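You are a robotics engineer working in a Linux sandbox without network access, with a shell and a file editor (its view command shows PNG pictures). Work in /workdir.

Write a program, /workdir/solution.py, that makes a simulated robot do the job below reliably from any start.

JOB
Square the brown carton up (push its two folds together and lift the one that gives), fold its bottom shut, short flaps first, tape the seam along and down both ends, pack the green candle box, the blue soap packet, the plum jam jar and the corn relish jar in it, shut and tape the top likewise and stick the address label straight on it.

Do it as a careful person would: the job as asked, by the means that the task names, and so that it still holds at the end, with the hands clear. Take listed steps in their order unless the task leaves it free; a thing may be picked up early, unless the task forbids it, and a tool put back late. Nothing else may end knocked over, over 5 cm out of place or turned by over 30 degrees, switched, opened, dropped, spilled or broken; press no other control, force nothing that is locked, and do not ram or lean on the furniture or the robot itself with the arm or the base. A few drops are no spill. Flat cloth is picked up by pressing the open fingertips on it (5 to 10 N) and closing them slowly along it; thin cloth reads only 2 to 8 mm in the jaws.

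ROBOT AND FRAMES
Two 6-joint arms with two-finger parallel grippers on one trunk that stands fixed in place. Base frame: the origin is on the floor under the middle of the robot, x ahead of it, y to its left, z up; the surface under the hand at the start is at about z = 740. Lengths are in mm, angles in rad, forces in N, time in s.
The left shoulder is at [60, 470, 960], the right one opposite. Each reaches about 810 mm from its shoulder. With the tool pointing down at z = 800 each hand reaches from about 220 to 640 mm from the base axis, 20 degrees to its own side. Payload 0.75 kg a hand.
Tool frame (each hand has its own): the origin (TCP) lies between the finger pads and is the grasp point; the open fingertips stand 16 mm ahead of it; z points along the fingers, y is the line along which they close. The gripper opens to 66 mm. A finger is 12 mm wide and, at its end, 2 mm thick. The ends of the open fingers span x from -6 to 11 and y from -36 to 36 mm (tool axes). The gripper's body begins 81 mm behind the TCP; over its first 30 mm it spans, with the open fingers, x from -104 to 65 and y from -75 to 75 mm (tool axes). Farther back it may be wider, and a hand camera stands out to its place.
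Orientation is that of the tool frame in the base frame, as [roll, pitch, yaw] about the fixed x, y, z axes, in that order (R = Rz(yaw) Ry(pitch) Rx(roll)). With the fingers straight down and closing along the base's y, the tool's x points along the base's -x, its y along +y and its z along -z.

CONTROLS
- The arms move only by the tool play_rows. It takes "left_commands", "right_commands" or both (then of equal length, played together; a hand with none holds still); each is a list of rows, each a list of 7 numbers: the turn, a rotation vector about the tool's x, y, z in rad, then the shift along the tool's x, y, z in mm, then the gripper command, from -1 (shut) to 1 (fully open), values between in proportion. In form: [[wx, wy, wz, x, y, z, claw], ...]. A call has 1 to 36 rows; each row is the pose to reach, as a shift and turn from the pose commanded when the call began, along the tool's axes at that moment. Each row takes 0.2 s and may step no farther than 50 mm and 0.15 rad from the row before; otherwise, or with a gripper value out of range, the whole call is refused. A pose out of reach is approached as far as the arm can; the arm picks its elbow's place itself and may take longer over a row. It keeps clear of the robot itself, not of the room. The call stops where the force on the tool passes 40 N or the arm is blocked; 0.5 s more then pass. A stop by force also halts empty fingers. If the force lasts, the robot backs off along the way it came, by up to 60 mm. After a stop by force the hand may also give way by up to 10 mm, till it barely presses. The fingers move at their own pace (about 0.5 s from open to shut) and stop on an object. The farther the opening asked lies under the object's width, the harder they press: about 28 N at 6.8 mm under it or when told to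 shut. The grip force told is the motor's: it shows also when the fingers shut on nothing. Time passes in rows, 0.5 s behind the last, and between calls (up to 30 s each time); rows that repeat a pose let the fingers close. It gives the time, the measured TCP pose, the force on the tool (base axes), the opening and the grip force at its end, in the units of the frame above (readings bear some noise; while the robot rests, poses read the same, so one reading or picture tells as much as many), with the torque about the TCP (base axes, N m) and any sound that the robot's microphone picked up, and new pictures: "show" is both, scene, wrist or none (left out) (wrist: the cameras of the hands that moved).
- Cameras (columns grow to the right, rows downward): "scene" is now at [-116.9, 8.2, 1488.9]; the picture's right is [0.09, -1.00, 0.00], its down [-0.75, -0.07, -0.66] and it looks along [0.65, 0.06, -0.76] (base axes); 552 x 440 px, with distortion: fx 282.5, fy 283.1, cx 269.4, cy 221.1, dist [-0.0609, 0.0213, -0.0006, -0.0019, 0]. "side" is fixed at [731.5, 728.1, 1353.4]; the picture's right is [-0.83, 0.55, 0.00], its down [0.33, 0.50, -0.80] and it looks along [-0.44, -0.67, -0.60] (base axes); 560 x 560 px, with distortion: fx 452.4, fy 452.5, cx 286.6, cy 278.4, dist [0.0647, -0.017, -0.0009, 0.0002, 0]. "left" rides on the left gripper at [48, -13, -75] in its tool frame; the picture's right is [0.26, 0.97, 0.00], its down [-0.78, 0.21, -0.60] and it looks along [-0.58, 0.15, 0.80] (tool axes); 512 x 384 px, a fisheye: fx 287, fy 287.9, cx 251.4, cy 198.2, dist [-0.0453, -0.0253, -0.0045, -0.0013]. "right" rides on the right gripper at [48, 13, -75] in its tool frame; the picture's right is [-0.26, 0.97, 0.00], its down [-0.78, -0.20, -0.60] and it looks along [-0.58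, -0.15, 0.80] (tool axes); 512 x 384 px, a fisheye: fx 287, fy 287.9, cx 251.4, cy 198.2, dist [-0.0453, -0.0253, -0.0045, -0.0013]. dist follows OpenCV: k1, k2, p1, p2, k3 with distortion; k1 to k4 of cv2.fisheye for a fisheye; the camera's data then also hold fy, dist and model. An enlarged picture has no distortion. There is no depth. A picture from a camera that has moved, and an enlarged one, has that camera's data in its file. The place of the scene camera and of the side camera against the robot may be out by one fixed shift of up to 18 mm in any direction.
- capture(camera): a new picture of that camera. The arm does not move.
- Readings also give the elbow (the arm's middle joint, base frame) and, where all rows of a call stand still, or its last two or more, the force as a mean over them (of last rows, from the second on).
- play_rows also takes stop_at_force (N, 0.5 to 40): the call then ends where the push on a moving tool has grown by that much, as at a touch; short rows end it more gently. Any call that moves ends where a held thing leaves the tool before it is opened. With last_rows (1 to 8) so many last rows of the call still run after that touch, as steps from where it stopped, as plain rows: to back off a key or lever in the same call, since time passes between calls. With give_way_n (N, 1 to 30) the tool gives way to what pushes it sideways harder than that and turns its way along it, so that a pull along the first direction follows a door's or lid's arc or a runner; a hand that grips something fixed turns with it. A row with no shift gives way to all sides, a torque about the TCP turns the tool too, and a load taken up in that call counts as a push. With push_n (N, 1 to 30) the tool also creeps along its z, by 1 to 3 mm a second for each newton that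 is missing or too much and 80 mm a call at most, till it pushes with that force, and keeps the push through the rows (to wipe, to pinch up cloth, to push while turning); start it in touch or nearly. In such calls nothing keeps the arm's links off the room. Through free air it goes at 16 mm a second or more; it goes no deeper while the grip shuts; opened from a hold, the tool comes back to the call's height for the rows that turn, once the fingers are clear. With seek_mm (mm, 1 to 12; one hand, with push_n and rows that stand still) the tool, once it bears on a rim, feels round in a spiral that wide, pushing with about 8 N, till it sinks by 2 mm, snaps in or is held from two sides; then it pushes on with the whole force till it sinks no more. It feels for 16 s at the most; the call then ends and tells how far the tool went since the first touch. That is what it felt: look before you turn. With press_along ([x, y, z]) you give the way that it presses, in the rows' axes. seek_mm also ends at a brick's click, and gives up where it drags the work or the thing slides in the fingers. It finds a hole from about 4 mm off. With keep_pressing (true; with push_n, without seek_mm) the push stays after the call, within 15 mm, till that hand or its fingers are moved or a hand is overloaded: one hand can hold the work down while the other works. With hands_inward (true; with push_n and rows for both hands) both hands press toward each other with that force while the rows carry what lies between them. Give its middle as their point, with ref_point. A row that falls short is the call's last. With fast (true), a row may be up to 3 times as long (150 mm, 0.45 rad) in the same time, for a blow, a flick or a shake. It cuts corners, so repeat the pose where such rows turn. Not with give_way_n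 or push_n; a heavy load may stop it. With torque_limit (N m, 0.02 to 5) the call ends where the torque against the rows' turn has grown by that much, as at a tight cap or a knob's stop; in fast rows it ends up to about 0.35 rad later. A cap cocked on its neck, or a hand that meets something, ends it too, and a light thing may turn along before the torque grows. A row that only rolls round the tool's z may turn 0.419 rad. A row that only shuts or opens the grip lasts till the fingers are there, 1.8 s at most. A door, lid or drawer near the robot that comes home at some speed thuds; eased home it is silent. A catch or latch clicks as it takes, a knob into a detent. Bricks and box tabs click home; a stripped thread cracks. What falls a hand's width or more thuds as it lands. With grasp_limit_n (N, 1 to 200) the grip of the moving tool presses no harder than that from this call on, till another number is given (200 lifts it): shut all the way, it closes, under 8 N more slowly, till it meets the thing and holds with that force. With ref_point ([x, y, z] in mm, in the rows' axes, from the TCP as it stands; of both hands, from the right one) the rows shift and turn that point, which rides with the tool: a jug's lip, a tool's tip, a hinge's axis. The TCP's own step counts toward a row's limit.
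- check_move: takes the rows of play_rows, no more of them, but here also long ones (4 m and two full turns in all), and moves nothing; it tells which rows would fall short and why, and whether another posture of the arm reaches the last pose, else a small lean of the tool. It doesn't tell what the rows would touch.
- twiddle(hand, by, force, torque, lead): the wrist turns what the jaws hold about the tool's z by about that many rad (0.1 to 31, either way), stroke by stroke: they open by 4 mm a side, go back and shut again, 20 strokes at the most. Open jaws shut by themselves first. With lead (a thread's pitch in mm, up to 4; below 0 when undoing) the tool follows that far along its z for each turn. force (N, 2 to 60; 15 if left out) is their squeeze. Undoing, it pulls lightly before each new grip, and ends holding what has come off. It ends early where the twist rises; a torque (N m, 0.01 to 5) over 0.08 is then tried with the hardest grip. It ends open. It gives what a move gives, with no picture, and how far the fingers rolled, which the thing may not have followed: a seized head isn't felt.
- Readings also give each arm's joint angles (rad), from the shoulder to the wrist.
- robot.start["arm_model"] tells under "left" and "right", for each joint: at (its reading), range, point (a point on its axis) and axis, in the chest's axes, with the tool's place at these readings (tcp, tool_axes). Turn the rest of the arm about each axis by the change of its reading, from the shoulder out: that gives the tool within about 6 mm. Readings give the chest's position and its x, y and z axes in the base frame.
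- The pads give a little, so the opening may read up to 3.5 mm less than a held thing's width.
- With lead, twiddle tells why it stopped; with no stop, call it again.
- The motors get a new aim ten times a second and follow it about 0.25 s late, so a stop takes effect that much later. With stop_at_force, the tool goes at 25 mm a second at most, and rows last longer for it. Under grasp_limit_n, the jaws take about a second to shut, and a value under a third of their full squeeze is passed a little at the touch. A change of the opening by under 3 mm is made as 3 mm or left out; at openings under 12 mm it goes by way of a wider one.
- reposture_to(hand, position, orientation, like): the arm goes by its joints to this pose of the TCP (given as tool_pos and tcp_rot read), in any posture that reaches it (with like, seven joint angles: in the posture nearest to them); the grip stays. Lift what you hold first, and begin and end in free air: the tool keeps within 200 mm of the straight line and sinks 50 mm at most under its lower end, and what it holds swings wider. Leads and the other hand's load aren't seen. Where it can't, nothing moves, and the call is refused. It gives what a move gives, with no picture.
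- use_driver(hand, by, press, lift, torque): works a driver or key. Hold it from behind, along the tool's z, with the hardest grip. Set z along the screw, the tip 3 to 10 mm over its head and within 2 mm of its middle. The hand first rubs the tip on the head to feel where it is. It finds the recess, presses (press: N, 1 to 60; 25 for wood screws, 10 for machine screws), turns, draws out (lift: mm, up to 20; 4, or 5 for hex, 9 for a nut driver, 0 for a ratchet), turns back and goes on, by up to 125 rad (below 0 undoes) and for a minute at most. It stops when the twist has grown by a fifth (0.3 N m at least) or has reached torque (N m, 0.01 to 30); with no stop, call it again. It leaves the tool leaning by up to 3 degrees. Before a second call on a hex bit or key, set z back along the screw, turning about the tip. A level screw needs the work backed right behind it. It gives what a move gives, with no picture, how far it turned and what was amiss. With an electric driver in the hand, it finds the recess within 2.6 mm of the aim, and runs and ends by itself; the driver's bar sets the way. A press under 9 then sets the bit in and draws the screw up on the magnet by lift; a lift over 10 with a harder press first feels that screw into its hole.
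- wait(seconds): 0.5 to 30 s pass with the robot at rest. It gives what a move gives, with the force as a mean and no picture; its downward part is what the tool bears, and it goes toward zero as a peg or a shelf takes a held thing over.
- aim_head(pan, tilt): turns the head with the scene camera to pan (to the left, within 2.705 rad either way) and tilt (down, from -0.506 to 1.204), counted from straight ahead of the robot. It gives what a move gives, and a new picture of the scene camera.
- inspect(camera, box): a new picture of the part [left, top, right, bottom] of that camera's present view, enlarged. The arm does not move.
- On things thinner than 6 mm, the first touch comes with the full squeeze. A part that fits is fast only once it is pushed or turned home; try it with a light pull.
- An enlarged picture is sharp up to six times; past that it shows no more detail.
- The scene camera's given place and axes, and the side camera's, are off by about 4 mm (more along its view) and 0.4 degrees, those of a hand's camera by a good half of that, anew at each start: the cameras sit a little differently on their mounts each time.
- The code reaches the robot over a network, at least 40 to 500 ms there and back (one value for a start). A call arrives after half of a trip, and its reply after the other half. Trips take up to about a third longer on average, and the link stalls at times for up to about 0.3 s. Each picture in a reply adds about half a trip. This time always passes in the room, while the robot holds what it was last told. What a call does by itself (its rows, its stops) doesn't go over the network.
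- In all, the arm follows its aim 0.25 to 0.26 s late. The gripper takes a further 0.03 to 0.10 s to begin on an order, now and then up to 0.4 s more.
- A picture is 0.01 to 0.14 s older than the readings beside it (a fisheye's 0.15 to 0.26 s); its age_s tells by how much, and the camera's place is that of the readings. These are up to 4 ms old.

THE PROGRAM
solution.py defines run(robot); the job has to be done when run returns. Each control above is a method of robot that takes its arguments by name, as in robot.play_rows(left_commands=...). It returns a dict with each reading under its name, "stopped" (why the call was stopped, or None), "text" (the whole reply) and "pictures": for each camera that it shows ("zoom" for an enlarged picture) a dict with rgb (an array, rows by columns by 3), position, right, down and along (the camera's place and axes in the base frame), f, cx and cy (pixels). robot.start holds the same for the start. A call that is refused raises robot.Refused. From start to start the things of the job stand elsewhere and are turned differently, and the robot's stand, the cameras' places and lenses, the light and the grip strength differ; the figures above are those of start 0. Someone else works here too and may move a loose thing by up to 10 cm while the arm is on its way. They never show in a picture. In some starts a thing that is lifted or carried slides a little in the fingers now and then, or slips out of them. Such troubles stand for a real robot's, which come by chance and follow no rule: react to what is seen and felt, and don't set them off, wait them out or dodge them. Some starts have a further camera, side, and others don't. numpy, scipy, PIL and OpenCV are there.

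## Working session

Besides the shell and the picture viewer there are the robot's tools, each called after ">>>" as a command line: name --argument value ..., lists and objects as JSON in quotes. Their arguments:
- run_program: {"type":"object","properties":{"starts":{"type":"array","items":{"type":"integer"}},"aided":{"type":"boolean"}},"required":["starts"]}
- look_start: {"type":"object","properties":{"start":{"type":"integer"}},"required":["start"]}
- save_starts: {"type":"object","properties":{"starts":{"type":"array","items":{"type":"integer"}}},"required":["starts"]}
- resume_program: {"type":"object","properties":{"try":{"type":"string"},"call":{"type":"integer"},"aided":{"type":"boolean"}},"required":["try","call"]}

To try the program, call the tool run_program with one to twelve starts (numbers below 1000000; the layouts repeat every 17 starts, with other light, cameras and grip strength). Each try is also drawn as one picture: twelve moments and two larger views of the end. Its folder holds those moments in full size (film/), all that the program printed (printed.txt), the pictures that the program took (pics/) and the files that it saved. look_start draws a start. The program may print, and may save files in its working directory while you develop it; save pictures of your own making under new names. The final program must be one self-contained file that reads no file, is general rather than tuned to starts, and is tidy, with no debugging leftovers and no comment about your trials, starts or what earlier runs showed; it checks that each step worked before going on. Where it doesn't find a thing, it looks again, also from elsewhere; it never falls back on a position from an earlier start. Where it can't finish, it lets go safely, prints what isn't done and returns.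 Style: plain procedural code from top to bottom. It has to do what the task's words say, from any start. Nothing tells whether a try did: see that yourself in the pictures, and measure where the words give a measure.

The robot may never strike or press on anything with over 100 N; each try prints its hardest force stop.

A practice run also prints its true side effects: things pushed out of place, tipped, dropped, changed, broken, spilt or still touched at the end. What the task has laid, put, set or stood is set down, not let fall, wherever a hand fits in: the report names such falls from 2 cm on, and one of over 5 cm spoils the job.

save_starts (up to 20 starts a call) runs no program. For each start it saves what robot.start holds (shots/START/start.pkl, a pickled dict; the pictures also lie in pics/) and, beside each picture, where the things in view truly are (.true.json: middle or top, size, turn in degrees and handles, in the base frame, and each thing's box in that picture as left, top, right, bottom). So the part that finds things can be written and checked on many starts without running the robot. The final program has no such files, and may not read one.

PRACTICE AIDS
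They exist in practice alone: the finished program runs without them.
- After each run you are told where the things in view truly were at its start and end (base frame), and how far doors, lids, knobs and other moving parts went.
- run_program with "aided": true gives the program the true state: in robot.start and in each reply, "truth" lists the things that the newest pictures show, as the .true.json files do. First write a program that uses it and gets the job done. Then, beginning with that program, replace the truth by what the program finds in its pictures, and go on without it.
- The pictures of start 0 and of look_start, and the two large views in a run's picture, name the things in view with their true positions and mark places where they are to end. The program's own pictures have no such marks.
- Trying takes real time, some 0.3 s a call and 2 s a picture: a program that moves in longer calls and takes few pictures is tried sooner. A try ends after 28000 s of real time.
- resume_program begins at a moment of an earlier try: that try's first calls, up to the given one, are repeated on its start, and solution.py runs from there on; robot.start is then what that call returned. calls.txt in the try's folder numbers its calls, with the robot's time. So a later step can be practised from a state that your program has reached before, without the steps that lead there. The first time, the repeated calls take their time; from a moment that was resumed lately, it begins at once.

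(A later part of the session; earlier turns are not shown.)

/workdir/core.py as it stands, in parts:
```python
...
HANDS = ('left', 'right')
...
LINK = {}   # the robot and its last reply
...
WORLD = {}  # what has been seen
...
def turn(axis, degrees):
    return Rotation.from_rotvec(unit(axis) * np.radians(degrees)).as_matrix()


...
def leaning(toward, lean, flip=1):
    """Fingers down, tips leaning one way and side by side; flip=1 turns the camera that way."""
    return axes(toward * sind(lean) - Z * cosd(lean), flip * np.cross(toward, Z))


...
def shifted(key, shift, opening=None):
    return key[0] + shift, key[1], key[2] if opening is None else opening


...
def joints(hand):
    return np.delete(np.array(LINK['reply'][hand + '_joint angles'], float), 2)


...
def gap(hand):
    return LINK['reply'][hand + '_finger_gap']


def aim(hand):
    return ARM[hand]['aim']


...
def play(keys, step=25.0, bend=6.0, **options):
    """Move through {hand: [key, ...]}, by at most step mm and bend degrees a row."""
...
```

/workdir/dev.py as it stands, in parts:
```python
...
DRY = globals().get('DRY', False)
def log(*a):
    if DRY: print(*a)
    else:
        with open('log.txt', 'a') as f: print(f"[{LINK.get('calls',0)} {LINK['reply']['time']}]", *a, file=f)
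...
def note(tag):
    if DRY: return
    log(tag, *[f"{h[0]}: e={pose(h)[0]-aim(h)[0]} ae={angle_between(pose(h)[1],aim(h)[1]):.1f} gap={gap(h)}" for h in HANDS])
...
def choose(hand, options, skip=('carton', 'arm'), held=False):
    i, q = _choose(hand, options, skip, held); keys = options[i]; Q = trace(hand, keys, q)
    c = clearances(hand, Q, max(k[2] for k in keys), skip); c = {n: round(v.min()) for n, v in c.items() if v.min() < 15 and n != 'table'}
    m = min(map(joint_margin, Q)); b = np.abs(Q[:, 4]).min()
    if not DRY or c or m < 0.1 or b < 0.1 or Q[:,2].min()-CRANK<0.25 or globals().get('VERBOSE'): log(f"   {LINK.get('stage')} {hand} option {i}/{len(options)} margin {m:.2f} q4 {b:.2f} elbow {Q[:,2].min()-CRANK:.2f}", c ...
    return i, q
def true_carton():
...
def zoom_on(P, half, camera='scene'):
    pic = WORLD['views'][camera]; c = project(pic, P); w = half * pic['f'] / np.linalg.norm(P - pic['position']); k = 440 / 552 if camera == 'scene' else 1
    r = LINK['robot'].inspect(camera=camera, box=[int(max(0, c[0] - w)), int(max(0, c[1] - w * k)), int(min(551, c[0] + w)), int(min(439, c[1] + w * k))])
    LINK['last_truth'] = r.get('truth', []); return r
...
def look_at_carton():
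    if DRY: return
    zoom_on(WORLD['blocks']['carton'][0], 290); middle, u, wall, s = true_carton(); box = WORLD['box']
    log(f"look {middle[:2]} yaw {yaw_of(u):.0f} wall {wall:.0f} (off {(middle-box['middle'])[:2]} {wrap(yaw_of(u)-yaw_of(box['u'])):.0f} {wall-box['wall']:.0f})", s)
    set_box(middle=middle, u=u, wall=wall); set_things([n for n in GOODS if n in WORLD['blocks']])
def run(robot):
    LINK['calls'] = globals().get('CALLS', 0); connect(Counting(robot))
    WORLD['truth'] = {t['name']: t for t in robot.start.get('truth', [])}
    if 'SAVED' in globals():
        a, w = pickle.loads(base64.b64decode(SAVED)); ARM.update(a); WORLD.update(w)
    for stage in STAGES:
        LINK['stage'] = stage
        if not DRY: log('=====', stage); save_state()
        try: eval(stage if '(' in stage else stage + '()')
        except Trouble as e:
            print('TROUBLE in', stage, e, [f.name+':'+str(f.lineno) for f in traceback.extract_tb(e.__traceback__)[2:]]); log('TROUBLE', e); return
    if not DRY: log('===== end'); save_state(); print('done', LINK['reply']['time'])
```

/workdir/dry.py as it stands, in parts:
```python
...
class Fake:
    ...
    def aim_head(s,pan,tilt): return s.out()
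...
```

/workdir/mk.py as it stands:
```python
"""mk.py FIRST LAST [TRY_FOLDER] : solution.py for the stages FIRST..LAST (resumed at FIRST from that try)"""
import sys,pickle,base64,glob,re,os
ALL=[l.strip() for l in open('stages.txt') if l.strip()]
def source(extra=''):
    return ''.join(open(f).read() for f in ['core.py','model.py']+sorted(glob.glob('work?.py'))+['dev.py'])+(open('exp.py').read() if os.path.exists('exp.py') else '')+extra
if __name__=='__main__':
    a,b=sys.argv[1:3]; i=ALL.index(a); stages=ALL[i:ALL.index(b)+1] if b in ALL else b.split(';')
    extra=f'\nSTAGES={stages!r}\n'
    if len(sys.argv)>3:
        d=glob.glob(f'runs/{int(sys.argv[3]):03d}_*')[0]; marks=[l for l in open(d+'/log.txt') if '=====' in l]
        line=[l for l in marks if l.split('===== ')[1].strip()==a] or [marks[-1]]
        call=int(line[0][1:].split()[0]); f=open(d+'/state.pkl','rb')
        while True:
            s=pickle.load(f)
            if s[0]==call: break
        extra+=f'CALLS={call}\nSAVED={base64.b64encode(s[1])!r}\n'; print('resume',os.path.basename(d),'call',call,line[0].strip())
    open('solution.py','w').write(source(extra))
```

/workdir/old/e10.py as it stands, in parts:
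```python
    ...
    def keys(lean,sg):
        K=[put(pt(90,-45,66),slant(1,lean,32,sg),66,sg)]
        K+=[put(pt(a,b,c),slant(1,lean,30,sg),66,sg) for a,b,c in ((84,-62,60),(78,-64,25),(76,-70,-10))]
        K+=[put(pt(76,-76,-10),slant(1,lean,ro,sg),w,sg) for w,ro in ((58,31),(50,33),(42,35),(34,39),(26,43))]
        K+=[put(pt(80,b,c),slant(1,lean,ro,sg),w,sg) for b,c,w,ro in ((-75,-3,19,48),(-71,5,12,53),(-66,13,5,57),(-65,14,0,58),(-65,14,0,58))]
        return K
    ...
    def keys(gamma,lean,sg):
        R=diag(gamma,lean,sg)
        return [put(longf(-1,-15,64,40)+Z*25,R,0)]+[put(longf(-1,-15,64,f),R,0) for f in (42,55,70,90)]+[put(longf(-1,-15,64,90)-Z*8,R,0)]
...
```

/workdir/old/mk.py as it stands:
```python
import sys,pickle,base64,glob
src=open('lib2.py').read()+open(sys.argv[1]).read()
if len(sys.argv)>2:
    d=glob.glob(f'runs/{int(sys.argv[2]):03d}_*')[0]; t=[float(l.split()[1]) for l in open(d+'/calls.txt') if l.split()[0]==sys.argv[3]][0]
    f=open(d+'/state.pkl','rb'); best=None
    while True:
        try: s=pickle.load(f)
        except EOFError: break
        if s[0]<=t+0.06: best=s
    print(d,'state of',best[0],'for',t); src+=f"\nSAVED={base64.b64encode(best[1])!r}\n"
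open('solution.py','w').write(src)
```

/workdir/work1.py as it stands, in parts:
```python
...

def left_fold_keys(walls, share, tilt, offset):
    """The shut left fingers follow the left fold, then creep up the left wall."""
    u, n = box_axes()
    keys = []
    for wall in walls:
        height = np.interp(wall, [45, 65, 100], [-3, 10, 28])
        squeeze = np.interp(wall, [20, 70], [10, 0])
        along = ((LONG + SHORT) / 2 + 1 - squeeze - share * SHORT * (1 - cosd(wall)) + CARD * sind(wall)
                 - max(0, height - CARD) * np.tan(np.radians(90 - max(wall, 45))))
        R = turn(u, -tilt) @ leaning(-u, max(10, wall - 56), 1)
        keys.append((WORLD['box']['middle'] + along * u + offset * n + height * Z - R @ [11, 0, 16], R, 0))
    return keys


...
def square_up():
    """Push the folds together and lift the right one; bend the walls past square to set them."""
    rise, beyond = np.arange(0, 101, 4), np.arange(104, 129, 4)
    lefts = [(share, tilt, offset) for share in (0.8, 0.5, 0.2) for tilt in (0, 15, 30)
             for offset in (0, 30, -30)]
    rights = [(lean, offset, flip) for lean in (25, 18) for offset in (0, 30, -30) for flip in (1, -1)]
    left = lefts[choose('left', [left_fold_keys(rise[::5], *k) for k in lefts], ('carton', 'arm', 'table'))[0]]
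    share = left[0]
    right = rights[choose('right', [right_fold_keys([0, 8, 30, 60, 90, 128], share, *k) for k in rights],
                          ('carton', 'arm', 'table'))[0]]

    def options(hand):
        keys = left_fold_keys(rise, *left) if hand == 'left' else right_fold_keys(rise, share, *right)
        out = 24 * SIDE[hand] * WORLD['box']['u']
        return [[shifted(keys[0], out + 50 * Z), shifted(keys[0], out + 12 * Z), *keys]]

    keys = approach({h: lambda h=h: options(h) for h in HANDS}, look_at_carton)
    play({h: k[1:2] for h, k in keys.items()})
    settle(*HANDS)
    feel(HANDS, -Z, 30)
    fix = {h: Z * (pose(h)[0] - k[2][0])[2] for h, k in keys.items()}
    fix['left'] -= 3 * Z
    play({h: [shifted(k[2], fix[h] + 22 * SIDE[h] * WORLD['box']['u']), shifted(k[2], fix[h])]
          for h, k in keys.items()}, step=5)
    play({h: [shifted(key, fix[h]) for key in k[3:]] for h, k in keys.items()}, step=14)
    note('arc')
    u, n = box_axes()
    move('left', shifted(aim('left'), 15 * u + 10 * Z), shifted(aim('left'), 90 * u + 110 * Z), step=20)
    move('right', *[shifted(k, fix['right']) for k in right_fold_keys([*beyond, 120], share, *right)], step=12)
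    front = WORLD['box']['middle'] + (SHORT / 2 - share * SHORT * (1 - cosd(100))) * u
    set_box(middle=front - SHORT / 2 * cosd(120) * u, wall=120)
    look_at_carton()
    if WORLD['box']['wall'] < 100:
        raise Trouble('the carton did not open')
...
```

>>> run_program --starts '[3,5,8]' --aided true

```text
start 3: the program crashed; ended at 9 s after 4 calls; force stops 0; side effects: none; picture: runs/062_start3/film.png
truly, at the start (base frame, mm): brown carton middle [415.0, 5.0, 742.0], turned -90.0 degrees; green candle box middle [415.0, 325.0, 760.0], turned 98.0 degrees; brown carton inside top [370.0, 5.0, 828.0], turned -90.0 degrees; blue soap packet middle [410.0, 198.0, 755.0], turned -4.0 degrees; plum jam jar middle [311.0, 368.0, 773.0], turned 159.0 degrees; corn relish jar middle [305.0, 205.0, 773.0], turned -90.0 degrees; address label middle [495.0, -400.0, 815.0], turned -90.0 degrees; red tape gun middle [550.0, 306.0, 769.0], turned -82.0 degrees; brown carton front bottom flap middle [321.0, 5.0, 742.0], turned to 0.0 degrees (shut 90.0, open 0.0); brown carton left bottom flap middle [325.0, 40.0, 749.0], turned to 0.0 degrees (shut 90.0, open 0.0); brown carton back bottom flap middle [321.0, -165.0, 752.0], turned to 0.0 degrees (shut 90.0, open 0.0); brown carton left wall middle [415.0, 40.0, 749.0], turned to 2.0 degrees (shut 90.0, open 0.0); brown carton back wall middle [415.0, -165.0, 752.0], turned to 178.0 degrees (shut 90.0, open 0.0); brown carton left top flap middle [505.0, 40.0, 749.0], turned to 0.0 degrees (shut 90.0, open 0.0); brown carton front top flap middle [509.0, 5.0, 742.0], turned to 0.0 degrees (shut 90.0, open 0.0); brown carton back top flap middle [509.0, -165.0, 752.0], turned to 0.0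 degrees (shut 90.0, open 0.0)
truly, at the end (base frame, mm): brown carton middle [415.0, 5.0, 742.0], turned -90.0 degrees; green candle box middle [415.0, 325.0, 760.0], turned 98.0 degrees; brown carton inside top [370.0, 5.0, 828.0], turned -90.0 degrees; blue soap packet middle [410.0, 198.0, 755.0], turned -4.0 degrees; plum jam jar middle [311.0, 368.0, 773.0], turned 159.0 degrees; corn relish jar middle [305.0, 205.0, 773.0], turned -90.0 degrees; address label middle [495.0, -400.0, 815.0], turned -90.0 degrees; label feeder middle [521.0, -400.0, 777.0], turned -90.0 degrees
truly, parts that move: brown carton front bottom flap turns from 90 (shut) to 0 (open) degrees: 0 at the start, 0 to 0 on the way, 0 at the end; brown carton left bottom flap turns from 90 (shut) to 0 (open) degrees: 0 at the start, 0 to 0 on the way, 0 at the end; brown carton back bottom flap turns from 90 (shut) to 0 (open) degrees: 0 at the start, 0 to 0 on the way, 0 at the end; brown carton left wall turns from 90 (shut) to 0 (open) degrees: 2 at the start, 2 to 2 on the way, 2 at the end; brown carton back wall turns from 90 (shut) to 0 (open) degrees: 178 at the start, 178 to 178 on the way, 178 at the end; brown carton left top flap turns from 90 (shut) to 0 (open) degrees: 0 at the start, 0 to 0 on the way, 0 at the end; brown carton front top flap turns from 90 (shut) to 0 (open) degrees: 0 at the start, 0 to 0 on the way, 0 at the end; brown carton back top flap turns from 90 (shut) to 0 (open) degrees: 0 at the start, 0 to 0 on the way, 0 at the end
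Traceback (most recent call last):
  File "solution.py", line 859, in run
    try: eval(stage if '(' in stage else stage + '()')
         ~~~~^^^^^^^^^^^^^^^^^^^^^^^^^^^^^^^^^^^^^^^^^
  File "<string>", line 1, in <module>
  File "solution.py", line 776, in survey
    look_at_table()
    ~~~~~~~~~~~~~^^
  File "solution.py", line 845, in look_at_table
    if not DRY: zoom_on(np.array([420, 330, 760.]), 300); zoom_on(WORLD['things']['address label'][0], 150)
                ~~~~~~~^^^^^^^^^^^^^^^^^^^^^^^^^^^^^^^^^
  File "solution.py", line 838, in zoom_on
    r = LINK['robot'].inspect(camera=camera, box=[int(max(0, c[0] - w)), int(max(0, c[1] - w * k)), int(min(551, c[0] + w)), int(min(439, c[1] + w * k))])
  File "solution.py", line 803, in call
    with open('truth.pkl', 'ab') as g: pickle.dump((LINK['calls'], LINK.get('stage'), r['truth'], {h: (r[h+'_joint angles'], r[h+'_finger_gap']) for h in HANDS}, dict(WORLD.get('box', {}))), g)
                                                                                                       ~^^^^^^^^^^^^^^^^^^^
KeyError: 'left_joint angles'

start 5: the program crashed; ended at 5 s after 4 calls; force stops 0; side effects: none; picture: runs/062_start5/film.png
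truly, at the start (base frame, mm): brown carton middle [315.0, 105.0, 742.0], turned -90.0 degrees; green candle box middle [301.0, 426.0, 760.0], turned 119.0 degrees; brown carton inside top [270.0, 105.0, 828.0], turned -90.0 degrees; blue soap packet middle [302.0, 311.0, 755.0], turned -111.0 degrees; plum jam jar middle [205.0, 405.0, 773.0], turned -90.0 degrees; corn relish jar middle [205.0, 305.0, 773.0], turned -90.0 degrees; address label middle [395.0, -300.0, 815.0], turned -90.0 degrees; label feeder middle [421.0, -300.0, 777.0], turned -90.0 degrees; red tape gun middle [450.0, 406.0, 769.0], turned -82.0 degrees
truly, at the end (base frame, mm): brown carton middle [315.0, 105.0, 742.0], turned -90.0 degrees; green candle box middle [301.0, 426.0, 760.0], turned 119.0 degrees; brown carton inside top [270.0, 105.0, 828.0], turned -90.0 degrees; blue soap packet middle [302.0, 311.0, 755.0], turned -111.0 degrees; plum jam jar middle [205.0, 405.0, 773.0], turned -90.0 degrees; corn relish jar middle [205.0, 305.0, 773.0], turned -90.0 degrees; address label middle [395.0, -300.0, 815.0], turned -90.0 degrees; red tape gun middle [450.0, 406.0, 769.0], turned -82.0 degrees; label feeder middle [421.0, -300.0, 777.0], turned -90.0 degrees
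Traceback (most recent call last):
  File "solution.py", line 859, in run
    try: eval(stage if '(' in stage else stage + '()')
         ~~~~^^^^^^^^^^^^^^^^^^^^^^^^^^^^^^^^^^^^^^^^^
  File "<string>", line 1, in <module>
  File "solution.py", line 776, in survey
    look_at_table()
    ~~~~~~~~~~~~~^^
  File "solution.py", line 845, in look_at_table
    if not DRY: zoom_on(np.array([420, 330, 760.]), 300); zoom_on(WORLD['things']['address label'][0], 150)
                ~~~~~~~^^^^^^^^^^^^^^^^^^^^^^^^^^^^^^^^^
  File "solution.py", line 838, in zoom_on
    r = LINK['robot'].inspect(camera=camera, box=[int(max(0, c[0] - w)), int(max(0, c[1] - w * k)), int(min(551, c[0] + w)), int(min(439, c[1] + w * k))])
  File "solution.py", line 803, in call
    with open('truth.pkl', 'ab') as g: pickle.dump((LINK['calls'], LINK.get('stage'), r['truth'], {h: (r[h+'_joint angles'], r[h+'_finger_gap']) for h in HANDS}, dict(WORLD.get('box', {}))), g)
                                                                                                       ~^^^^^^^^^^^^^^^^^^^
KeyError: 'left_joint angles'

start 8: the program crashed; ended at 10 s after 4 calls; force stops 0; side effects: none; picture: runs/062_start8/film.png
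truly, at the start (base frame, mm): brown carton middle [447.0, -31.0, 742.0], turned -68.0 degrees; green candle box middle [499.0, 329.0, 760.0], turned -92.0 degrees; brown carton inside top [405.0, -47.0, 828.0], turned -68.0 degrees; blue soap packet middle [513.0, 203.0, 755.0], turned 61.0 degrees; plum jam jar middle [382.0, 314.0, 773.0], turned -113.0 degrees; corn relish jar middle [398.0, 206.0, 773.0], turned -77.0 degrees; address label middle [656.0, -368.0, 815.0], turned -80.0 degrees; brown carton left bottom flap middle [350.0, -31.0, 749.0], turned to 0.0 degrees (shut 90.0, open 0.0); brown carton front bottom flap middle [359.0, -65.0, 742.0], turned to 0.0 degrees (shut 90.0, open 0.0); brown carton left wall middle [434.0, 2.0, 749.0], turned to 2.0 degrees (shut 90.0, open 0.0); brown carton back bottom flap middle [422.0, -223.0, 752.0], turned to 0.0 degrees (shut 90.0, open 0.0); brown carton back wall middle [509.0, -188.0, 752.0], turned to 178.0 degrees (shut 90.0, open 0.0); brown carton left top flap middle [517.0, 35.0, 749.0], turned to 0.0 degrees (shut 90.0, open 0.0); brown carton front top flap middle [534.0, 4.0, 742.0], turned to 0.0 degrees (shut 90.0, open 0.0); brown carton back top flap middle [596.0, -154.0, 752.0], turned to 0.0 degrees (shut 90.0, open 0.0); red tape gun middle [654.0, 310.0, 769.0], turned -82.0 degrees
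truly, at the end (base frame, mm): brown carton middle [447.0, -31.0, 742.0], turned -68.0 degrees; green candle box middle [499.0, 329.0, 760.0], turned -92.0 degrees; brown carton inside top [405.0, -47.0, 828.0], turned -68.0 degrees; blue soap packet middle [513.0, 203.0, 755.0], turned 61.0 degrees; plum jam jar middle [382.0, 314.0, 773.0], turned -113.0 degrees; corn relish jar middle [398.0, 206.0, 773.0], turned -77.0 degrees; address label middle [656.0, -368.0, 815.0], turned -80.0 degrees
truly, parts that move: brown carton left bottom flap turns from 90 (shut) to 0 (open) degrees: 0 at the start, 0 to 0 on the way, 0 at the end; brown carton front bottom flap turns from 90 (shut) to 0 (open) degrees: 0 at the start, 0 to 0 on the way, 0 at the end; brown carton left wall turns from 90 (shut) to 0 (open) degrees: 2 at the start, 2 to 2 on the way, 2 at the end; brown carton back bottom flap turns from 90 (shut) to 0 (open) degrees: 0 at the start, 0 to 0 on the way, 0 at the end; brown carton back wall turns from 90 (shut) to 0 (open) degrees: 178 at the start, 178 to 178 on the way, 178 at the end; brown carton left top flap turns from 90 (shut) to 0 (open) degrees: 0 at the start, 0 to 0 on the way, 0 at the end; brown carton front top flap turns from 90 (shut) to 0 (open) degrees: 0 at the start, 0 to 0 on the way, 0 at the end; brown carton back top flap turns from 90 (shut) to 0 (open) degrees: 0 at the start, 0 to 0 on the way, 0 at the end
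Traceback (most recent call last):
  File "solution.py", line 859, in run
    try: eval(stage if '(' in stage else stage + '()')
         ~~~~^^^^^^^^^^^^^^^^^^^^^^^^^^^^^^^^^^^^^^^^^
  File "<string>", line 1, in <module>
  File "solution.py", line 776, in survey
    look_at_table()
    ~~~~~~~~~~~~~^^
  File "solution.py", line 845, in look_at_table
    if not DRY: zoom_on(np.array([420, 330, 760.]), 300); zoom_on(WORLD['things']['address label'][0], 150)
                ~~~~~~~^^^^^^^^^^^^^^^^^^^^^^^^^^^^^^^^^
  File "solution.py", line 838, in zoom_on
    r = LINK['robot'].inspect(camera=camera, box=[int(max(0, c[0] - w)), int(max(0, c[1] - w * k)), int(min(551, c[0] + w)), int(min(439, c[1] + w * k))])
  File "solution.py", line 803, in call
    with open('truth.pkl', 'ab') as g: pickle.dump((LINK['calls'], LINK.get('stage'), r['truth'], {h: (r[h+'_joint angles'], r[h+'_finger_gap']) for h in HANDS}, dict(WORLD.get('box', {}))), g)
                                                                                                       ~^^^^^^^^^^^^^^^^^^^
KeyError: 'left_joint angles'
```

```bash
cd /workdir && python3 - <<'E'
s=open('dev.py').read()
s=s.replace("{h: (r[h+'_joint angles'], r[h+'_finger_gap']) for h in HANDS}","{h: (joints(h), gap(h)) for h in HANDS}")
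s=s.replace("log('TROUBLE', e); return\n","log('TROUBLE', e); return finish()\n")
s=s.replace("print('done', LINK['reply']['time'])\n","""print('done', LINK['reply']['time']); finish()
def finish():
    if DRY: return
    zoom_on(WORLD['blocks']['carton'][0], 300, 'side' if 'side' in WORLD['views'] else 'scene'); log('END', true_carton()[3])
    LINK['robot'].aim_head(pan=2.6, tilt=0.0)
""")
open('dev.py','w').write(s)
E
python3 mk.py survey fold_long_flaps; python3 dry.py 3
```

```text
--- 3: 53 calls 161.3 s, cpu 2
   square_up left option 1/27 margin 0.39 q4 0.53 elbow 1.27 {'blue soap packet': 11}
   square_up left option 0/1 margin 0.39 q4 0.53 elbow 1.23 {'blue soap packet': 7}
   stand_up right option 1/36 margin 0.61 q4 0.59 elbow 1.13 {'stand': -3}
```

>>> run_program --starts '[3,5,8]' --aided true

```text
start 3: the program ran to its end; ended at 42 s after 25 calls; force stops 1, the hardest at 40 N; side effects: farm carton left is still touched; farm carton right is still touched; picture: runs/063_start3/film.png
truly, at the start (base frame, mm): brown carton middle [415.0, 5.0, 742.0], turned -90.0 degrees; green candle box middle [415.0, 325.0, 760.0], turned 98.0 degrees; brown carton inside top [370.0, 5.0, 828.0], turned -90.0 degrees; blue soap packet middle [410.0, 198.0, 755.0], turned -4.0 degrees; plum jam jar middle [311.0, 368.0, 773.0], turned 159.0 degrees; corn relish jar middle [305.0, 205.0, 773.0], turned -90.0 degrees; address label middle [495.0, -400.0, 815.0], turned -90.0 degrees; red tape gun middle [550.0, 306.0, 769.0], turned -82.0 degrees; brown carton front bottom flap middle [321.0, 5.0, 742.0], turned to 0.0 degrees (shut 90.0, open 0.0); brown carton left bottom flap middle [325.0, 40.0, 749.0], turned to 0.0 degrees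 (shut 90.0, open 0.0); brown carton back bottom flap middle [321.0, -165.0, 752.0], turned to 0.0 degrees (shut 90.0, open 0.0); brown carton left wall middle [415.0, 40.0, 749.0], turned to 2.0 degrees (shut 90.0, open 0.0); brown carton back wall middle [415.0, -165.0, 752.0], turned to 178.0 degrees (shut 90.0, open 0.0); brown carton left top flap middle [505.0, 40.0, 749.0], turned to 0.0 degrees (shut 90.0, open 0.0); brown carton front top flap middle [509.0, 5.0, 742.0], turned to 0.0 degrees (shut 90.0, open 0.0); brown carton back top flap middle [509.0, -165.0, 752.0], turned to 0.0 degrees (shut 90.0, open 0.0)
truly, at the end (base frame, mm): brown carton middle [427.0, -77.0, 792.0], turned -89.0 degrees; green candle box middle [415.0, 325.0, 760.0], turned 98.0 degrees; brown carton inside top [381.0, -42.0, 871.0], turned -89.0 degrees; blue soap packet middle [410.0, 198.0, 755.0], turned -4.0 degrees; plum jam jar middle [311.0, 368.0, 773.0], turned 159.0 degrees; corn relish jar middle [305.0, 205.0, 773.0], turned -90.0 degrees; address label middle [495.0, -400.0, 815.0], turned -90.0 degrees; brown carton back wall middle [428.0, -196.0, 915.0], turned to 159.3 degrees (shut 90.0, open 0.0); brown carton back bottom flap middle [334.0, -197.0, 915.0], turned to -0.0 degrees (shut 90.0, open 0.0); brown carton left wall middle [426.0, -25.0, 806.0], turned to 20.7 degrees (shut 90.0, open 0.0); brown carton left bottom flap middle [336.0, -26.0, 806.0], turned to 0.0 degrees (shut 90.0, open 0.0); brown carton right top flap middle [519.0, -246.0, 901.0], turned to -0.0 degrees (shut 90.0, open 0.0); brown carton back top flap middle [522.0, -194.0, 915.0], turned to 0.0 degrees (shut 90.0, open 0.0); brown carton front bottom flap middle [333.0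, -78.0, 792.0], turned to -0.0 degrees (shut 90.0, open 0.0); brown carton left top flap middle [516.0, -24.0, 806.0], turned to 0.0 degrees (shut 90.0, open 0.0); brown carton front top flap middle [520.0, -76.0, 792.0], turned to -0.0 degrees (shut 90.0, open 0.0)
truly, parts that move: brown carton front bottom flap turns from 90 (shut) to 0 (open) degrees: 0 at the start, 0 to 0 on the way, -0 at the end; brown carton left bottom flap turns from 90 (shut) to 0 (open) degrees: 0 at the start, 0 to 0 on the way, 0 at the end; brown carton back bottom flap turns from 90 (shut) to 0 (open) degrees: 0 at the start, 0 to 0 on the way, -0 at the end; brown carton left wall turns from 90 (shut) to 0 (open) degrees: 2 at the start, 2 to 21 on the way, 20.7 at the end; brown carton back wall turns from 90 (shut) to 0 (open) degrees: 178 at the start, 159 to 178 on the way, 159.3 at the end; brown carton left top flap turns from 90 (shut) to 0 (open) degrees: 0 at the start, 0 to 0 on the way, 0 at the end; brown carton front top flap turns from 90 (shut) to 0 (open) degrees: 0 at the start, 0 to 0 on the way, -0 at the end; brown carton back top flap turns from 90 (shut) to 0 (open) degrees: 0 at the start, 0 to 0 on the way, 0 at the end
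TROUBLE in square_up stopped in row 24 (left hand): the force on the tool passed its limit at 40 N (the readings are from after the stop); the commanded pose is now the measured one ['square_up:580', 'play:254']

start 5: the program ran to its end; ended at 41 s after 25 calls; force stops 1, the hardest at 48 N; side effects: farm carton left is still touched; farm carton right is still touched; farm carton back is still touched; picture: runs/063_start5/film.png
truly, at the start (base frame, mm): brown carton middle [315.0, 105.0, 742.0], turned -90.0 degrees; green candle box middle [301.0, 426.0, 760.0], turned 119.0 degrees; brown carton inside top [270.0, 105.0, 828.0], turned -90.0 degrees; blue soap packet middle [302.0, 311.0, 755.0], turned -111.0 degrees; plum jam jar middle [205.0, 405.0, 773.0], turned -90.0 degrees; corn relish jar middle [205.0, 305.0, 773.0], turned -90.0 degrees; address label middle [395.0, -300.0, 815.0], turned -90.0 degrees; label feeder middle [421.0, -300.0, 777.0], turned -90.0 degrees; red tape gun middle [450.0, 406.0, 769.0], turned -82.0 degrees
truly, at the end (base frame, mm): brown carton middle [365.0, 29.0, 804.0], turned -100.0 degrees; green candle box middle [301.0, 426.0, 760.0], turned 119.0 degrees; brown carton inside top [329.0, 82.0, 878.0], turned -100.0 degrees; blue soap packet middle [302.0, 311.0, 755.0], turned -111.0 degrees; plum jam jar middle [205.0, 405.0, 773.0], turned -90.0 degrees; corn relish jar middle [205.0, 305.0, 773.0], turned -90.0 degrees; address label middle [395.0, -300.0, 815.0], turned -90.0 degrees; brown carton back wall middle [340.0, -108.0, 902.0], turned to 177.6 degrees (shut 90.0, open 0.0); brown carton left wall middle [371.0, 63.0, 792.0], turned to 2.4 degrees (shut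 90.0, open 0.0); brown carton back bottom flap middle [247.0, -91.0, 901.0], turned to 0.7 degrees (shut 90.0, open 0.0); brown carton left bottom flap middle [283.0, 79.0, 793.0], turned to -1.0 degrees (shut 90.0, open 0.0); brown carton front bottom flap middle [273.0, 47.0, 805.0], turned to 1.0 degrees (shut 90.0, open 0.0); brown carton left top flap middle [459.0, 46.0, 792.0], turned to -0.1 degrees (shut 90.0, open 0.0); brown carton back top flap middle [432.0, -125.0, 902.0], turned to 0.0 degrees (shut 90.0, open 0.0); brown carton front top flap middle [457.0, 12.0, 804.0], turned to 0.2 degrees (shut 90.0, open 0.0); label feeder middle [421.0, -300.0, 777.0], turned -90.0 degrees
truly, parts that move: brown carton left wall turns from 90 (shut) to 0 (open) degrees: 2 at the start, 2 to 2.4 on the way, 2.4 at the end; brown carton left top flap turns from 90 (shut) to 0 (open) degrees: 0 at the start, -0.1 to 0 on the way, -0.1 at the end; brown carton front top flap turns from 90 (shut) to 0 (open) degrees: 0 at the start, 0 to 0.2 on the way, 0.2 at the end; brown carton left bottom flap turns from 90 (shut) to 0 (open) degrees: 0 at the start, -1 to 0 on the way, -1 at the end; brown carton front bottom flap turns from 90 (shut) to 0 (open) degrees: 0 at the start, 0 to 1 on the way, 1 at the end; brown carton back wall turns from 90 (shut) to 0 (open) degrees: 178 at the start, 177.6 to 178 on the way, 177.6 at the end; brown carton back top flap turns from 90 (shut) to 0 (open) degrees: 0 at the start, 0 to 0 on the way, 0 at the end; brown carton back bottom flap turns from 90 (shut) to 0 (open) degrees: 0 at the start, 0 to 0.7 on the way, 0.7 at the end
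TROUBLE in square_up stopped in row 25 (left hand): the force on the tool passed its limit at 48 N (the readings are from after the stop); the commanded pose is now the measured one ['square_up:580', 'play:254']

start 8: the program ran to its end; ended at 47 s after 29 calls; force stops 0; side effects: farm carton left is still touched; farm carton right bottom is still touched; picture: runs/063_start8/film.png
truly, at the start (base frame, mm): brown carton middle [447.0, -31.0, 742.0], turned -68.0 degrees; green candle box middle [499.0, 329.0, 760.0], turned -92.0 degrees; brown carton inside top [405.0, -47.0, 828.0], turned -68.0 degrees; blue soap packet middle [513.0, 203.0, 755.0], turned 61.0 degrees; plum jam jar middle [382.0, 314.0, 773.0], turned -113.0 degrees; corn relish jar middle [398.0, 206.0, 773.0], turned -77.0 degrees; address label middle [656.0, -368.0, 815.0], turned -80.0 degrees; brown carton left bottom flap middle [350.0, -31.0, 749.0], turned to 0.0 degrees (shut 90.0, open 0.0); brown carton front bottom flap middle [359.0, -65.0, 742.0], turned to 0.0 degrees (shut 90.0, open 0.0); brown carton left wall middle [434.0, 2.0, 749.0], turned to 2.0 degrees (shut 90.0, open 0.0); brown carton back bottom flap middle [422.0, -223.0, 752.0], turned to 0.0 degrees (shut 90.0, open 0.0); brown carton back wall middle [509.0, -188.0, 752.0], turned to 178.0 degrees (shut 90.0, open 0.0); brown carton left top flap middle [517.0, 35.0, 749.0], turned to 0.0 degrees (shut 90.0, open 0.0); brown carton front top flap middle [534.0, 4.0, 742.0], turned to 0.0 degrees (shut 90.0, open 0.0); brown carton back top flap middle [596.0, -154.0, 752.0], turned to 0.0 degrees (shut 90.0, open 0.0); red tape gun middle [654.0, 310.0, 769.0], turned -82.0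 degrees
truly, at the end (base frame, mm): brown carton middle [453.0, -37.0, 801.0], turned -67.0 degrees; green candle box middle [499.0, 329.0, 760.0], turned -92.0 degrees; brown carton inside top [400.0, -14.0, 880.0], turned -67.0 degrees; blue soap packet middle [513.0, 203.0, 755.0], turned 61.0 degrees; plum jam jar middle [382.0, 314.0, 773.0], turned -113.0 degrees; corn relish jar middle [398.0, 206.0, 773.0], turned -77.0 degrees; address label middle [656.0, -368.0, 815.0], turned -80.0 degrees; brown carton back wall middle [510.0, -171.0, 890.0], turned to 177.9 degrees (shut 90.0, open 0.0); brown carton back bottom flap middle [423.0, -205.0, 893.0], turned to -0.0 degrees (shut 90.0, open 0.0); brown carton left wall middle [441.0, -5.0, 791.0], turned to 2.1 degrees (shut 90.0, open 0.0); brown carton left bottom flap middle [357.0, -38.0, 795.0], turned to 0.0 degrees (shut 90.0, open 0.0); brown carton back top flap middle [597.0, -136.0, 886.0], turned to 0.0 degrees (shut 90.0, open 0.0); brown carton front bottom flap middle [366.0, -71.0, 805.0], turned to 0.0 degrees (shut 90.0, open 0.0); brown carton left top flap middle [524.0, 28.0, 788.0], turned to 0.0 degrees (shut 90.0, open 0.0); brown carton front top flap middle [541.0, -2.0, 798.0], turned to 0.1 degrees (shut 90.0, open 0.0); label feeder middle [681.0, -364.0, 777.0], turned -80.0 degrees
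truly, parts that move: brown carton left bottom flap turns from 90 (shut) to 0 (open) degrees: 0 at the start, 0 to 0 on the way, 0 at the end; brown carton front bottom flap turns from 90 (shut) to 0 (open) degrees: 0 at the start, 0 to 0 on the way, 0 at the end; brown carton left wall turns from 90 (shut) to 0 (open) degrees: 2 at the start, 2 to 2.1 on the way, 2.1 at the end; brown carton back bottom flap turns from 90 (shut) to 0 (open) degrees: 0 at the start, 0 to 0 on the way, -0 at the end; brown carton back wall turns from 90 (shut) to 0 (open) degrees: 178 at the start, 177.9 to 178 on the way, 177.9 at the end; brown carton left top flap turns from 90 (shut) to 0 (open) degrees: 0 at the start, 0 to 0 on the way, 0 at the end; brown carton front top flap turns from 90 (shut) to 0 (open) degrees: 0 at the start, 0 to 0.1 on the way, 0.1 at the end; brown carton back top flap turns from 90 (shut) to 0 (open) degrees: 0 at the start, 0 to 0 on the way, 0 at the end
TROUBLE in square_up stopped in row 6 (left hand): the arm was blocked (hand on something outside); the commanded pose is now the measured one ['square_up:583', 'move:261', 'play:254']
```

```bash
cd /workdir && python3 - <<'E'
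s=open('dev.py').read()
s=s.replace("    LINK['robot'].aim_head(pan=2.6, tilt=0.0)\n","")
open('dev.py','w').write(s)
s=open('work1.py').read()
s=s.replace("def left_fold_keys(walls, share, tilt, offset):","def left_fold_keys(walls, share, swing, tilt, offset):")
s=s.replace("R = turn(u, -tilt) @ leaning(-u, max(10, wall - 56), 1)","R = turn(u, -tilt) @ turn(Z, swing) @ leaning(-u, max(22, wall - 56), 1)")
s=s.replace("height = np.interp(wall, [45, 65, 100], [-3, 10, 28])","height = np.interp(wall, [45, 65, 100], [2, 12, 30])")
s=s.replace("""    lefts = [(share, tilt, offset) for share in (0.8, 0.5, 0.2) for tilt in (0, 15, 30)
             for offset in (0, 30, -30)]""","""    lefts = [(share, swing, tilt, offset) for share in (0.8, 0.5, 0.2) for swing in (0, 20, -20)
             for tilt in (0, 15, 30) for offset in (0, 30, -30)]""")
s=s.replace("""    fix['left'] -= 3 * Z
""","""    fix['left'] -= 2 * Z
    fix['right'] += 1 * Z
""")
s=s.replace("""    play({h: [shifted(key, fix[h]) for key in k[3:]] for h, k in keys.items()}, step=14)
""","""    note('squeezed'); look_at_carton()
    for a, b in ((3, 5), (5, 7), (7, 10), (10, 18), (18, 99)):
        play({h: [shifted(key, fix[h]) for key in k[a:b]] for h, k in keys.items()}, step=14); note(str(b)); zoom_on(aim('right')[0], 120, 'side'); log(true_carton()[3])
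""")
open('work1.py','w').write(s)
E
python3 dry.py | grep -v "option 0/1 \|stand_up\|square_up right" | cut -c1-170 | tr '\n' ' ' | sed 's/--- /\n/g' | sed 's/ [0-9]* calls.*cpu [0-9]*//' | cut -c1-200; python3 mk.py survey fold_long_flaps
```

```text
0: tilt=0 z=[740.0, 743.0] bbf=0 btf=0 bw=178 fbf=0 ftf=0 lbf=0 ltf=0 lw=2 tilt=0 z=[740.0, 743.0] bbf=0 btf=0 bw=178 fbf=0 ftf=0 lbf=0 ltf=0 lw=2 tilt=0 z=[740.0, 743.0] bbf=0 btf=0 bw=178 fbf=0 ftf=
1:    square_up left option 0/81 margin 0.49 q4 0.57 elbow 1.52 {'blue soap packet': 9, 'corn relish jar': 9} tilt=0 z=[740.0, 743.0] bbf=0 btf=0 bw=178 fbf=0 ftf=0 lbf=0 ltf=0 lw=2 tilt=0 z=[740.0, 7
2:    square_up left option 18/81 margin 0.22 q4 0.77 elbow 0.98 {'blue soap packet': 12, 'corn relish jar': 12} tilt=0 z=[740.0, 743.0] bbf=0 btf=0 bw=178 fbf=0 ftf=0 lbf=0 ltf=0 lw=2 tilt=0 z=[740.0
3:    square_up left option 1/81 margin 0.40 q4 0.53 elbow 1.29 {'green candle box': 11, 'blue soap packet': 10, 'corn relish jar': 10} tilt=0 z=[740.0, 743.0] bbf=0 btf=0 bw=178 fbf=0 ftf=0 lbf=0 ltf
4: tilt=0 z=[740.0, 743.0] bbf=0 btf=0 bw=178 fbf=0 ftf=0 lbf=0 ltf=0 lw=2 rbf=-0 tilt=0 z=[740.0, 743.0] bbf=0 btf=0 bw=178 fbf=0 ftf=0 lbf=0 ltf=0 lw=2 rbf=-0 tilt=0 z=[740.0, 743.0] bbf=0 btf=0 bw=
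5: tilt=0 z=[740.0, 743.0]  tilt=0 z=[740.0, 743.0]  tilt=0 z=[740.0, 743.0]  tilt=0 z=[740.0, 743.0]  tilt=0 z=[740.0, 743.0]  
6:    square_up left option 19/81 margin 0.41 q4 0.57 elbow 1.38 {'blue soap packet': 9, 'corn relish jar': 11} tilt=0 z=[740.0, 743.0] bbf=0 btf=0 bw=178 fbf=0 ftf=0 lbf=0 ltf=0 lw=2 tilt=0 z=[740.0,
7: tilt=0 z=[740.0, 743.0] bbf=0 btf=0 bw=178 fbf=0 ftf=0 lbf=0 lw=2 rbf=-0 tilt=0 z=[740.0, 743.0] bbf=0 btf=0 bw=178 fbf=0 ftf=0 lbf=0 lw=2 rbf=-0 tilt=0 z=[740.0, 743.0] bbf=0 btf=0 bw=178 fbf=0 ft
8: tilt=0 z=[740.0, 743.0] bbf=0 btf=0 bw=178 fbf=0 ftf=0 lbf=0 ltf=0 lw=2 tilt=0 z=[740.0, 743.0] bbf=0 btf=0 bw=178 fbf=0 ftf=0 lbf=0 ltf=0 lw=2 tilt=0 z=[740.0, 743.0] bbf=0 btf=0 bw=178 fbf=0 ftf=
9:    square_up left option 10/81 margin 0.11 q4 0.63 elbow 0.61 {'blue soap packet': 6} tilt=0 z=[740.0, 743.0] bbf=0 btf=0 bw=178 fbf=0 ftf=0 lbf=0 ltf=0 lw=2 tilt=0 z=[740.0, 743.0] bbf=0 btf=0 bw=
10: tilt=0 z=[740.0, 743.0] bbf=0 bw=178 fbf=0 ftf=0 lbf=0 ltf=0 lw=2 rbf=-0 tilt=0 z=[740.0, 743.0] bbf=0 bw=178 fbf=0 ftf=0 lbf=0 ltf=0 lw=2 rbf=-0 tilt=0 z=[740.0, 743.0] bbf=0 bw=178 fbf=0 ftf=0 l
11: tilt=0 z=[740.0, 743.0] bbf=0 btf=0 bw=178 fbf=0 ftf=0 lbf=0 ltf=0 lw=2 tilt=0 z=[740.0, 743.0] bbf=0 btf=0 bw=178 fbf=0 ftf=0 lbf=0 ltf=0 lw=2 tilt=0 z=[740.0, 743.0] bbf=0 btf=0 bw=178 fbf=0 ftf
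12: tilt=0 z=[740.0, 743.0] bbf=0 btf=0 bw=178 fbf=0 ftf=0 lbf=0 ltf=0 lw=2 tilt=0 z=[740.0, 743.0] bbf=0 btf=0 bw=178 fbf=0 ftf=0 lbf=0 ltf=0 lw=2 tilt=0 z=[740.0, 743.0] bbf=0 btf=0 bw=178 fbf=0 ftf
13:    square_up left option 26/81 margin 0.25 q4 0.49 elbow 1.02 {'plum jam jar': 12, 'red tape gun': 4} tilt=0 z=[740.0, 743.0] bbf=0 btf=0 bw=178 fbf=0 ftf=0 lbf=0 ltf=0 lw=2 tilt=0 z=[740.0, 743.0
14:    square_up left option 12/81 margin 0.42 q4 0.27 elbow 1.43 {'blue soap packet': 12, 'corn relish jar': 11} tilt=0 z=[740.0, 743.0] bbf=0 btf=0 bw=178 fbf=0 ftf=0 lbf=0 ltf=0 lw=2 rw=2 tilt=0 z=
15:    square_up left option 20/81 margin 0.46 q4 0.48 elbow 1.50 {'plum jam jar': -10, 'corn relish jar': 9} tilt=0 z=[740.0, 743.0] bbf=0 btf=0 bw=178 fbf=0 ftf=0 lbf=0 ltf=0 lw=2 tilt=0 z=[740.0, 7
16: tilt=0 z=[740.0, 743.0] bbf=0 btf=0 bw=178 fbf=0 ftf=0 lbf=0 ltf=0 lw=2 rtf=-0 tilt=0 z=[740.0, 743.0] bbf=0 btf=0 bw=178 fbf=0 ftf=0 lbf=0 ltf=0 lw=2 rtf=-0 tilt=0 z=[740.0, 743.0] bbf=0 btf=0 bw
```

```bash
cd /workdir && sed -i 's/for swing in (0, 20, -20)/for swing in (0, 20, -20, 40, -40)/' work1.py && python3 - <<'E'
s=open('dev.py').read()
s=s.replace("    if DRY: print(*a)\n","    if DRY:\n        if 'option' in str(a[0]): print(*a)\n")
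s=s.replace("v.min() < 15 and n != 'table'","v.min() < (5 if DRY else 15) and n != 'table' and (n!='stand' or v.min()<-12)")
open('dev.py','w').write(s)
E
python3 dry.py | grep -v "option 0/1 " | sed 's/: [0-9]* calls.*//' | tr '\n' ' ' | cut -c1-1500; python3 mk.py survey fold_long_flaps
```

```text
--- 0 --- 1 --- 2 --- 3 --- 4 --- 5 --- 6 --- 7 --- 8 --- 9 --- 10    square_up right option 9/12 margin 0.21 q4 0.59 elbow 1.63 {'feeder': -3} --- 11    square_up right option 9/12 margin 0.19 q4 0.53 elbow 1.64 {'feeder': -1} --- 12 --- 13 --- 14 --- 15 --- 16 
```

>>> run_program --starts '[3,5]' --aided true

```text
start 3: the program ran to its end; ended at 40 s after 31 calls; force stops 1, the hardest at 49 N; side effects: farm carton left is still touched; farm carton right is still touched; farm carton right bottom is still touched; picture: runs/064_start3/film.png
truly, at the start (base frame, mm): brown carton middle [415.0, 5.0, 742.0], turned -90.0 degrees; green candle box middle [415.0, 325.0, 760.0], turned 98.0 degrees; brown carton inside top [370.0, 5.0, 828.0], turned -90.0 degrees; blue soap packet middle [410.0, 198.0, 755.0], turned -4.0 degrees; plum jam jar middle [311.0, 368.0, 773.0], turned 159.0 degrees; corn relish jar middle [305.0, 205.0, 773.0], turned -90.0 degrees; address label middle [495.0, -400.0, 815.0], turned -90.0 degrees; red tape gun middle [550.0, 306.0, 769.0], turned -82.0 degrees; brown carton front bottom flap middle [321.0, 5.0, 742.0], turned to 0.0 degrees (shut 90.0, open 0.0); brown carton left bottom flap middle [325.0, 40.0, 749.0], turned to 0.0 degrees (shut 90.0, open 0.0); brown carton back bottom flap middle [321.0, -165.0, 752.0], turned to 0.0 degrees (shut 90.0, open 0.0); brown carton left wall middle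 [415.0, 40.0, 749.0], turned to 2.0 degrees (shut 90.0, open 0.0); brown carton back wall middle [415.0, -165.0, 752.0], turned to 178.0 degrees (shut 90.0, open 0.0); brown carton left top flap middle [505.0, 40.0, 749.0], turned to 0.0 degrees (shut 90.0, open 0.0); brown carton front top flap middle [509.0, 5.0, 742.0], turned to 0.0 degrees (shut 90.0, open 0.0); brown carton back top flap middle [509.0, -165.0, 752.0], turned to 0.0 degrees (shut 90.0, open 0.0)
truly, at the end (base frame, mm): brown carton middle [434.0, -89.0, 785.0], turned -90.0 degrees; green candle box middle [415.0, 325.0, 760.0], turned 98.0 degrees; brown carton inside top [390.0, -57.0, 866.0], turned -90.0 degrees; blue soap packet middle [410.0, 198.0, 755.0], turned -4.0 degrees; plum jam jar middle [311.0, 368.0, 773.0], turned 159.0 degrees; corn relish jar middle [305.0, 205.0, 773.0], turned -90.0 degrees; address label middle [495.0, -400.0, 815.0], turned -90.0 degrees; brown carton back wall middle [434.0, -188.0, 925.0], turned to 147.6 degrees (shut 90.0, open 0.0); brown carton right bottom flap middle [344.0, -250.0, 897.0], turned to 2.1 degrees (shut 90.0, open 0.0); brown carton back bottom flap middle [340.0, -188.0, 926.0], turned to -1.2 degrees (shut 90.0, open 0.0); brown carton left wall middle [435.0, -25.0, 813.0], turned to 32.4 degrees (shut 90.0, open 0.0); brown carton left bottom flap middle [345.0, -25.0, 813.0], turned to 0.0 degrees (shut 90.0, open 0.0); brown carton right top flap middle [524.0, -252.0, 896.0], turned to -0.0 degrees (shut 90.0, open 0.0); brown carton back top flap middle [528.0, -189.0, 925.0], turned to 0.0 degrees (shut 90.0, open 0.0); brown carton front bottom flap middle [341.0, -88.0, 785.0], turned to -0.0 degrees (shut 90.0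, open 0.0); brown carton left top flap middle [525.0, -25.0, 813.0], turned to 0.0 degrees (shut 90.0, open 0.0)
truly, parts that move: brown carton front bottom flap turns from 90 (shut) to 0 (open) degrees: 0 at the start, 0 to 0 on the way, -0 at the end; brown carton left bottom flap turns from 90 (shut) to 0 (open) degrees: 0 at the start, 0 to 0 on the way, 0 at the end; brown carton back bottom flap turns from 90 (shut) to 0 (open) degrees: 0 at the start, -1.3 to 0 on the way, -1.2 at the end; brown carton left wall turns from 90 (shut) to 0 (open) degrees: 2 at the start, 2 to 32.6 on the way, 32.4 at the end; brown carton back wall turns from 90 (shut) to 0 (open) degrees: 178 at the start, 147.4 to 178 on the way, 147.6 at the end; brown carton left top flap turns from 90 (shut) to 0 (open) degrees: 0 at the start, 0 to 0 on the way, 0 at the end; brown carton front top flap turns from 90 (shut) to 0 (open) degrees: 0 at the start, 0 to 0 on the way, 0 at the end; brown carton back top flap turns from 90 (shut) to 0 (open) degrees: 0 at the start, 0 to 0 on the way, 0 at the end
TROUBLE in square_up stopped in row 10 (right hand): the force on the tool passed its limit at 49 N (the readings are from after the stop); the commanded pose is now the measured one ['square_up:583', 'play:254']

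start 5: the program ran to its end; ended at 38 s after 31 calls; force stops 0; side effects: none; picture: runs/064_start5/film.png
truly, at the start (base frame, mm): brown carton middle [315.0, 105.0, 742.0], turned -90.0 degrees; green candle box middle [301.0, 426.0, 760.0], turned 119.0 degrees; brown carton inside top [270.0, 105.0, 828.0], turned -90.0 degrees; blue soap packet middle [302.0, 311.0, 755.0], turned -111.0 degrees; plum jam jar middle [205.0, 405.0, 773.0], turned -90.0 degrees; corn relish jar middle [205.0, 305.0, 773.0], turned -90.0 degrees; address label middle [395.0, -300.0, 815.0], turned -90.0 degrees; label feeder middle [421.0, -300.0, 777.0], turned -90.0 degrees; red tape gun middle [450.0, 406.0, 769.0], turned -82.0 degrees
truly, at the end (base frame, mm): brown carton middle [309.0, 76.0, 742.0], turned -97.0 degrees; green candle box middle [301.0, 426.0, 760.0], turned 119.0 degrees; brown carton inside top [265.0, 81.0, 828.0], turned -97.0 degrees; blue soap packet middle [302.0, 311.0, 755.0], turned -111.0 degrees; plum jam jar middle [205.0, 405.0, 773.0], turned -90.0 degrees; corn relish jar middle [205.0, 305.0, 773.0], turned -90.0 degrees; address label middle [395.0, -300.0, 815.0], turned -90.0 degrees; brown carton back wall middle [289.0, -93.0, 752.0], turned to 178.0 degrees (shut 90.0, open 0.0); brown carton left wall middle [313.0, 110.0, 749.0], turned to 2.0 degrees (shut 90.0, open 0.0); brown carton left top flap middle [403.0, 100.0, 749.0], turned to 0.0 degrees (shut 90.0, open 0.0); brown carton back bottom flap middle [195.0, -82.0, 752.0], turned to -0.2 degrees (shut 90.0, open 0.0); brown carton back top flap middle [382.0, -104.0, 752.0], turned to -0.0 degrees (shut 90.0, open 0.0); brown carton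 front top flap middle [402.0, 64.0, 742.0], turned to 0.3 degrees (shut 90.0, open 0.0); brown carton left bottom flap middle [224.0, 121.0, 749.0], turned to -0.1 degrees (shut 90.0, open 0.0); red tape gun middle [450.0, 406.0, 769.0], turned -82.0 degrees; brown carton front bottom flap middle [216.0, 87.0, 742.0], turned to 0.4 degrees (shut 90.0, open 0.0)
truly, parts that move: brown carton left wall turns from 90 (shut) to 0 (open) degrees: 2 at the start, 2 to 6.2 on the way, 2 at the end; brown carton left top flap turns from 90 (shut) to 0 (open) degrees: 0 at the start, 0 to 0 on the way, 0 at the end; brown carton front top flap turns from 90 (shut) to 0 (open) degrees: 0 at the start, 0 to 0.3 on the way, 0.3 at the end; brown carton left bottom flap turns from 90 (shut) to 0 (open) degrees: 0 at the start, -0.1 to 0 on the way, -0.1 at the end; brown carton front bottom flap turns from 90 (shut) to 0 (open) degrees: 0 at the start, 0 to 0.4 on the way, 0.4 at the end; brown carton back wall turns from 90 (shut) to 0 (open) degrees: 178 at the start, 173.8 to 178 on the way, 178 at the end; brown carton back top flap turns from 90 (shut) to 0 (open) degrees: 0 at the start, 0 to 0 on the way, -0 at the end; brown carton back bottom flap turns from 90 (shut) to 0 (open) degrees: 0 at the start, -0.2 to 12 on the way, -0.2 at the end
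TROUBLE in square_up stopped in row 5 (right hand): the arm was blocked (hand on something outside); the commanded pose is now the measured one ['square_up:583', 'play:254']
```

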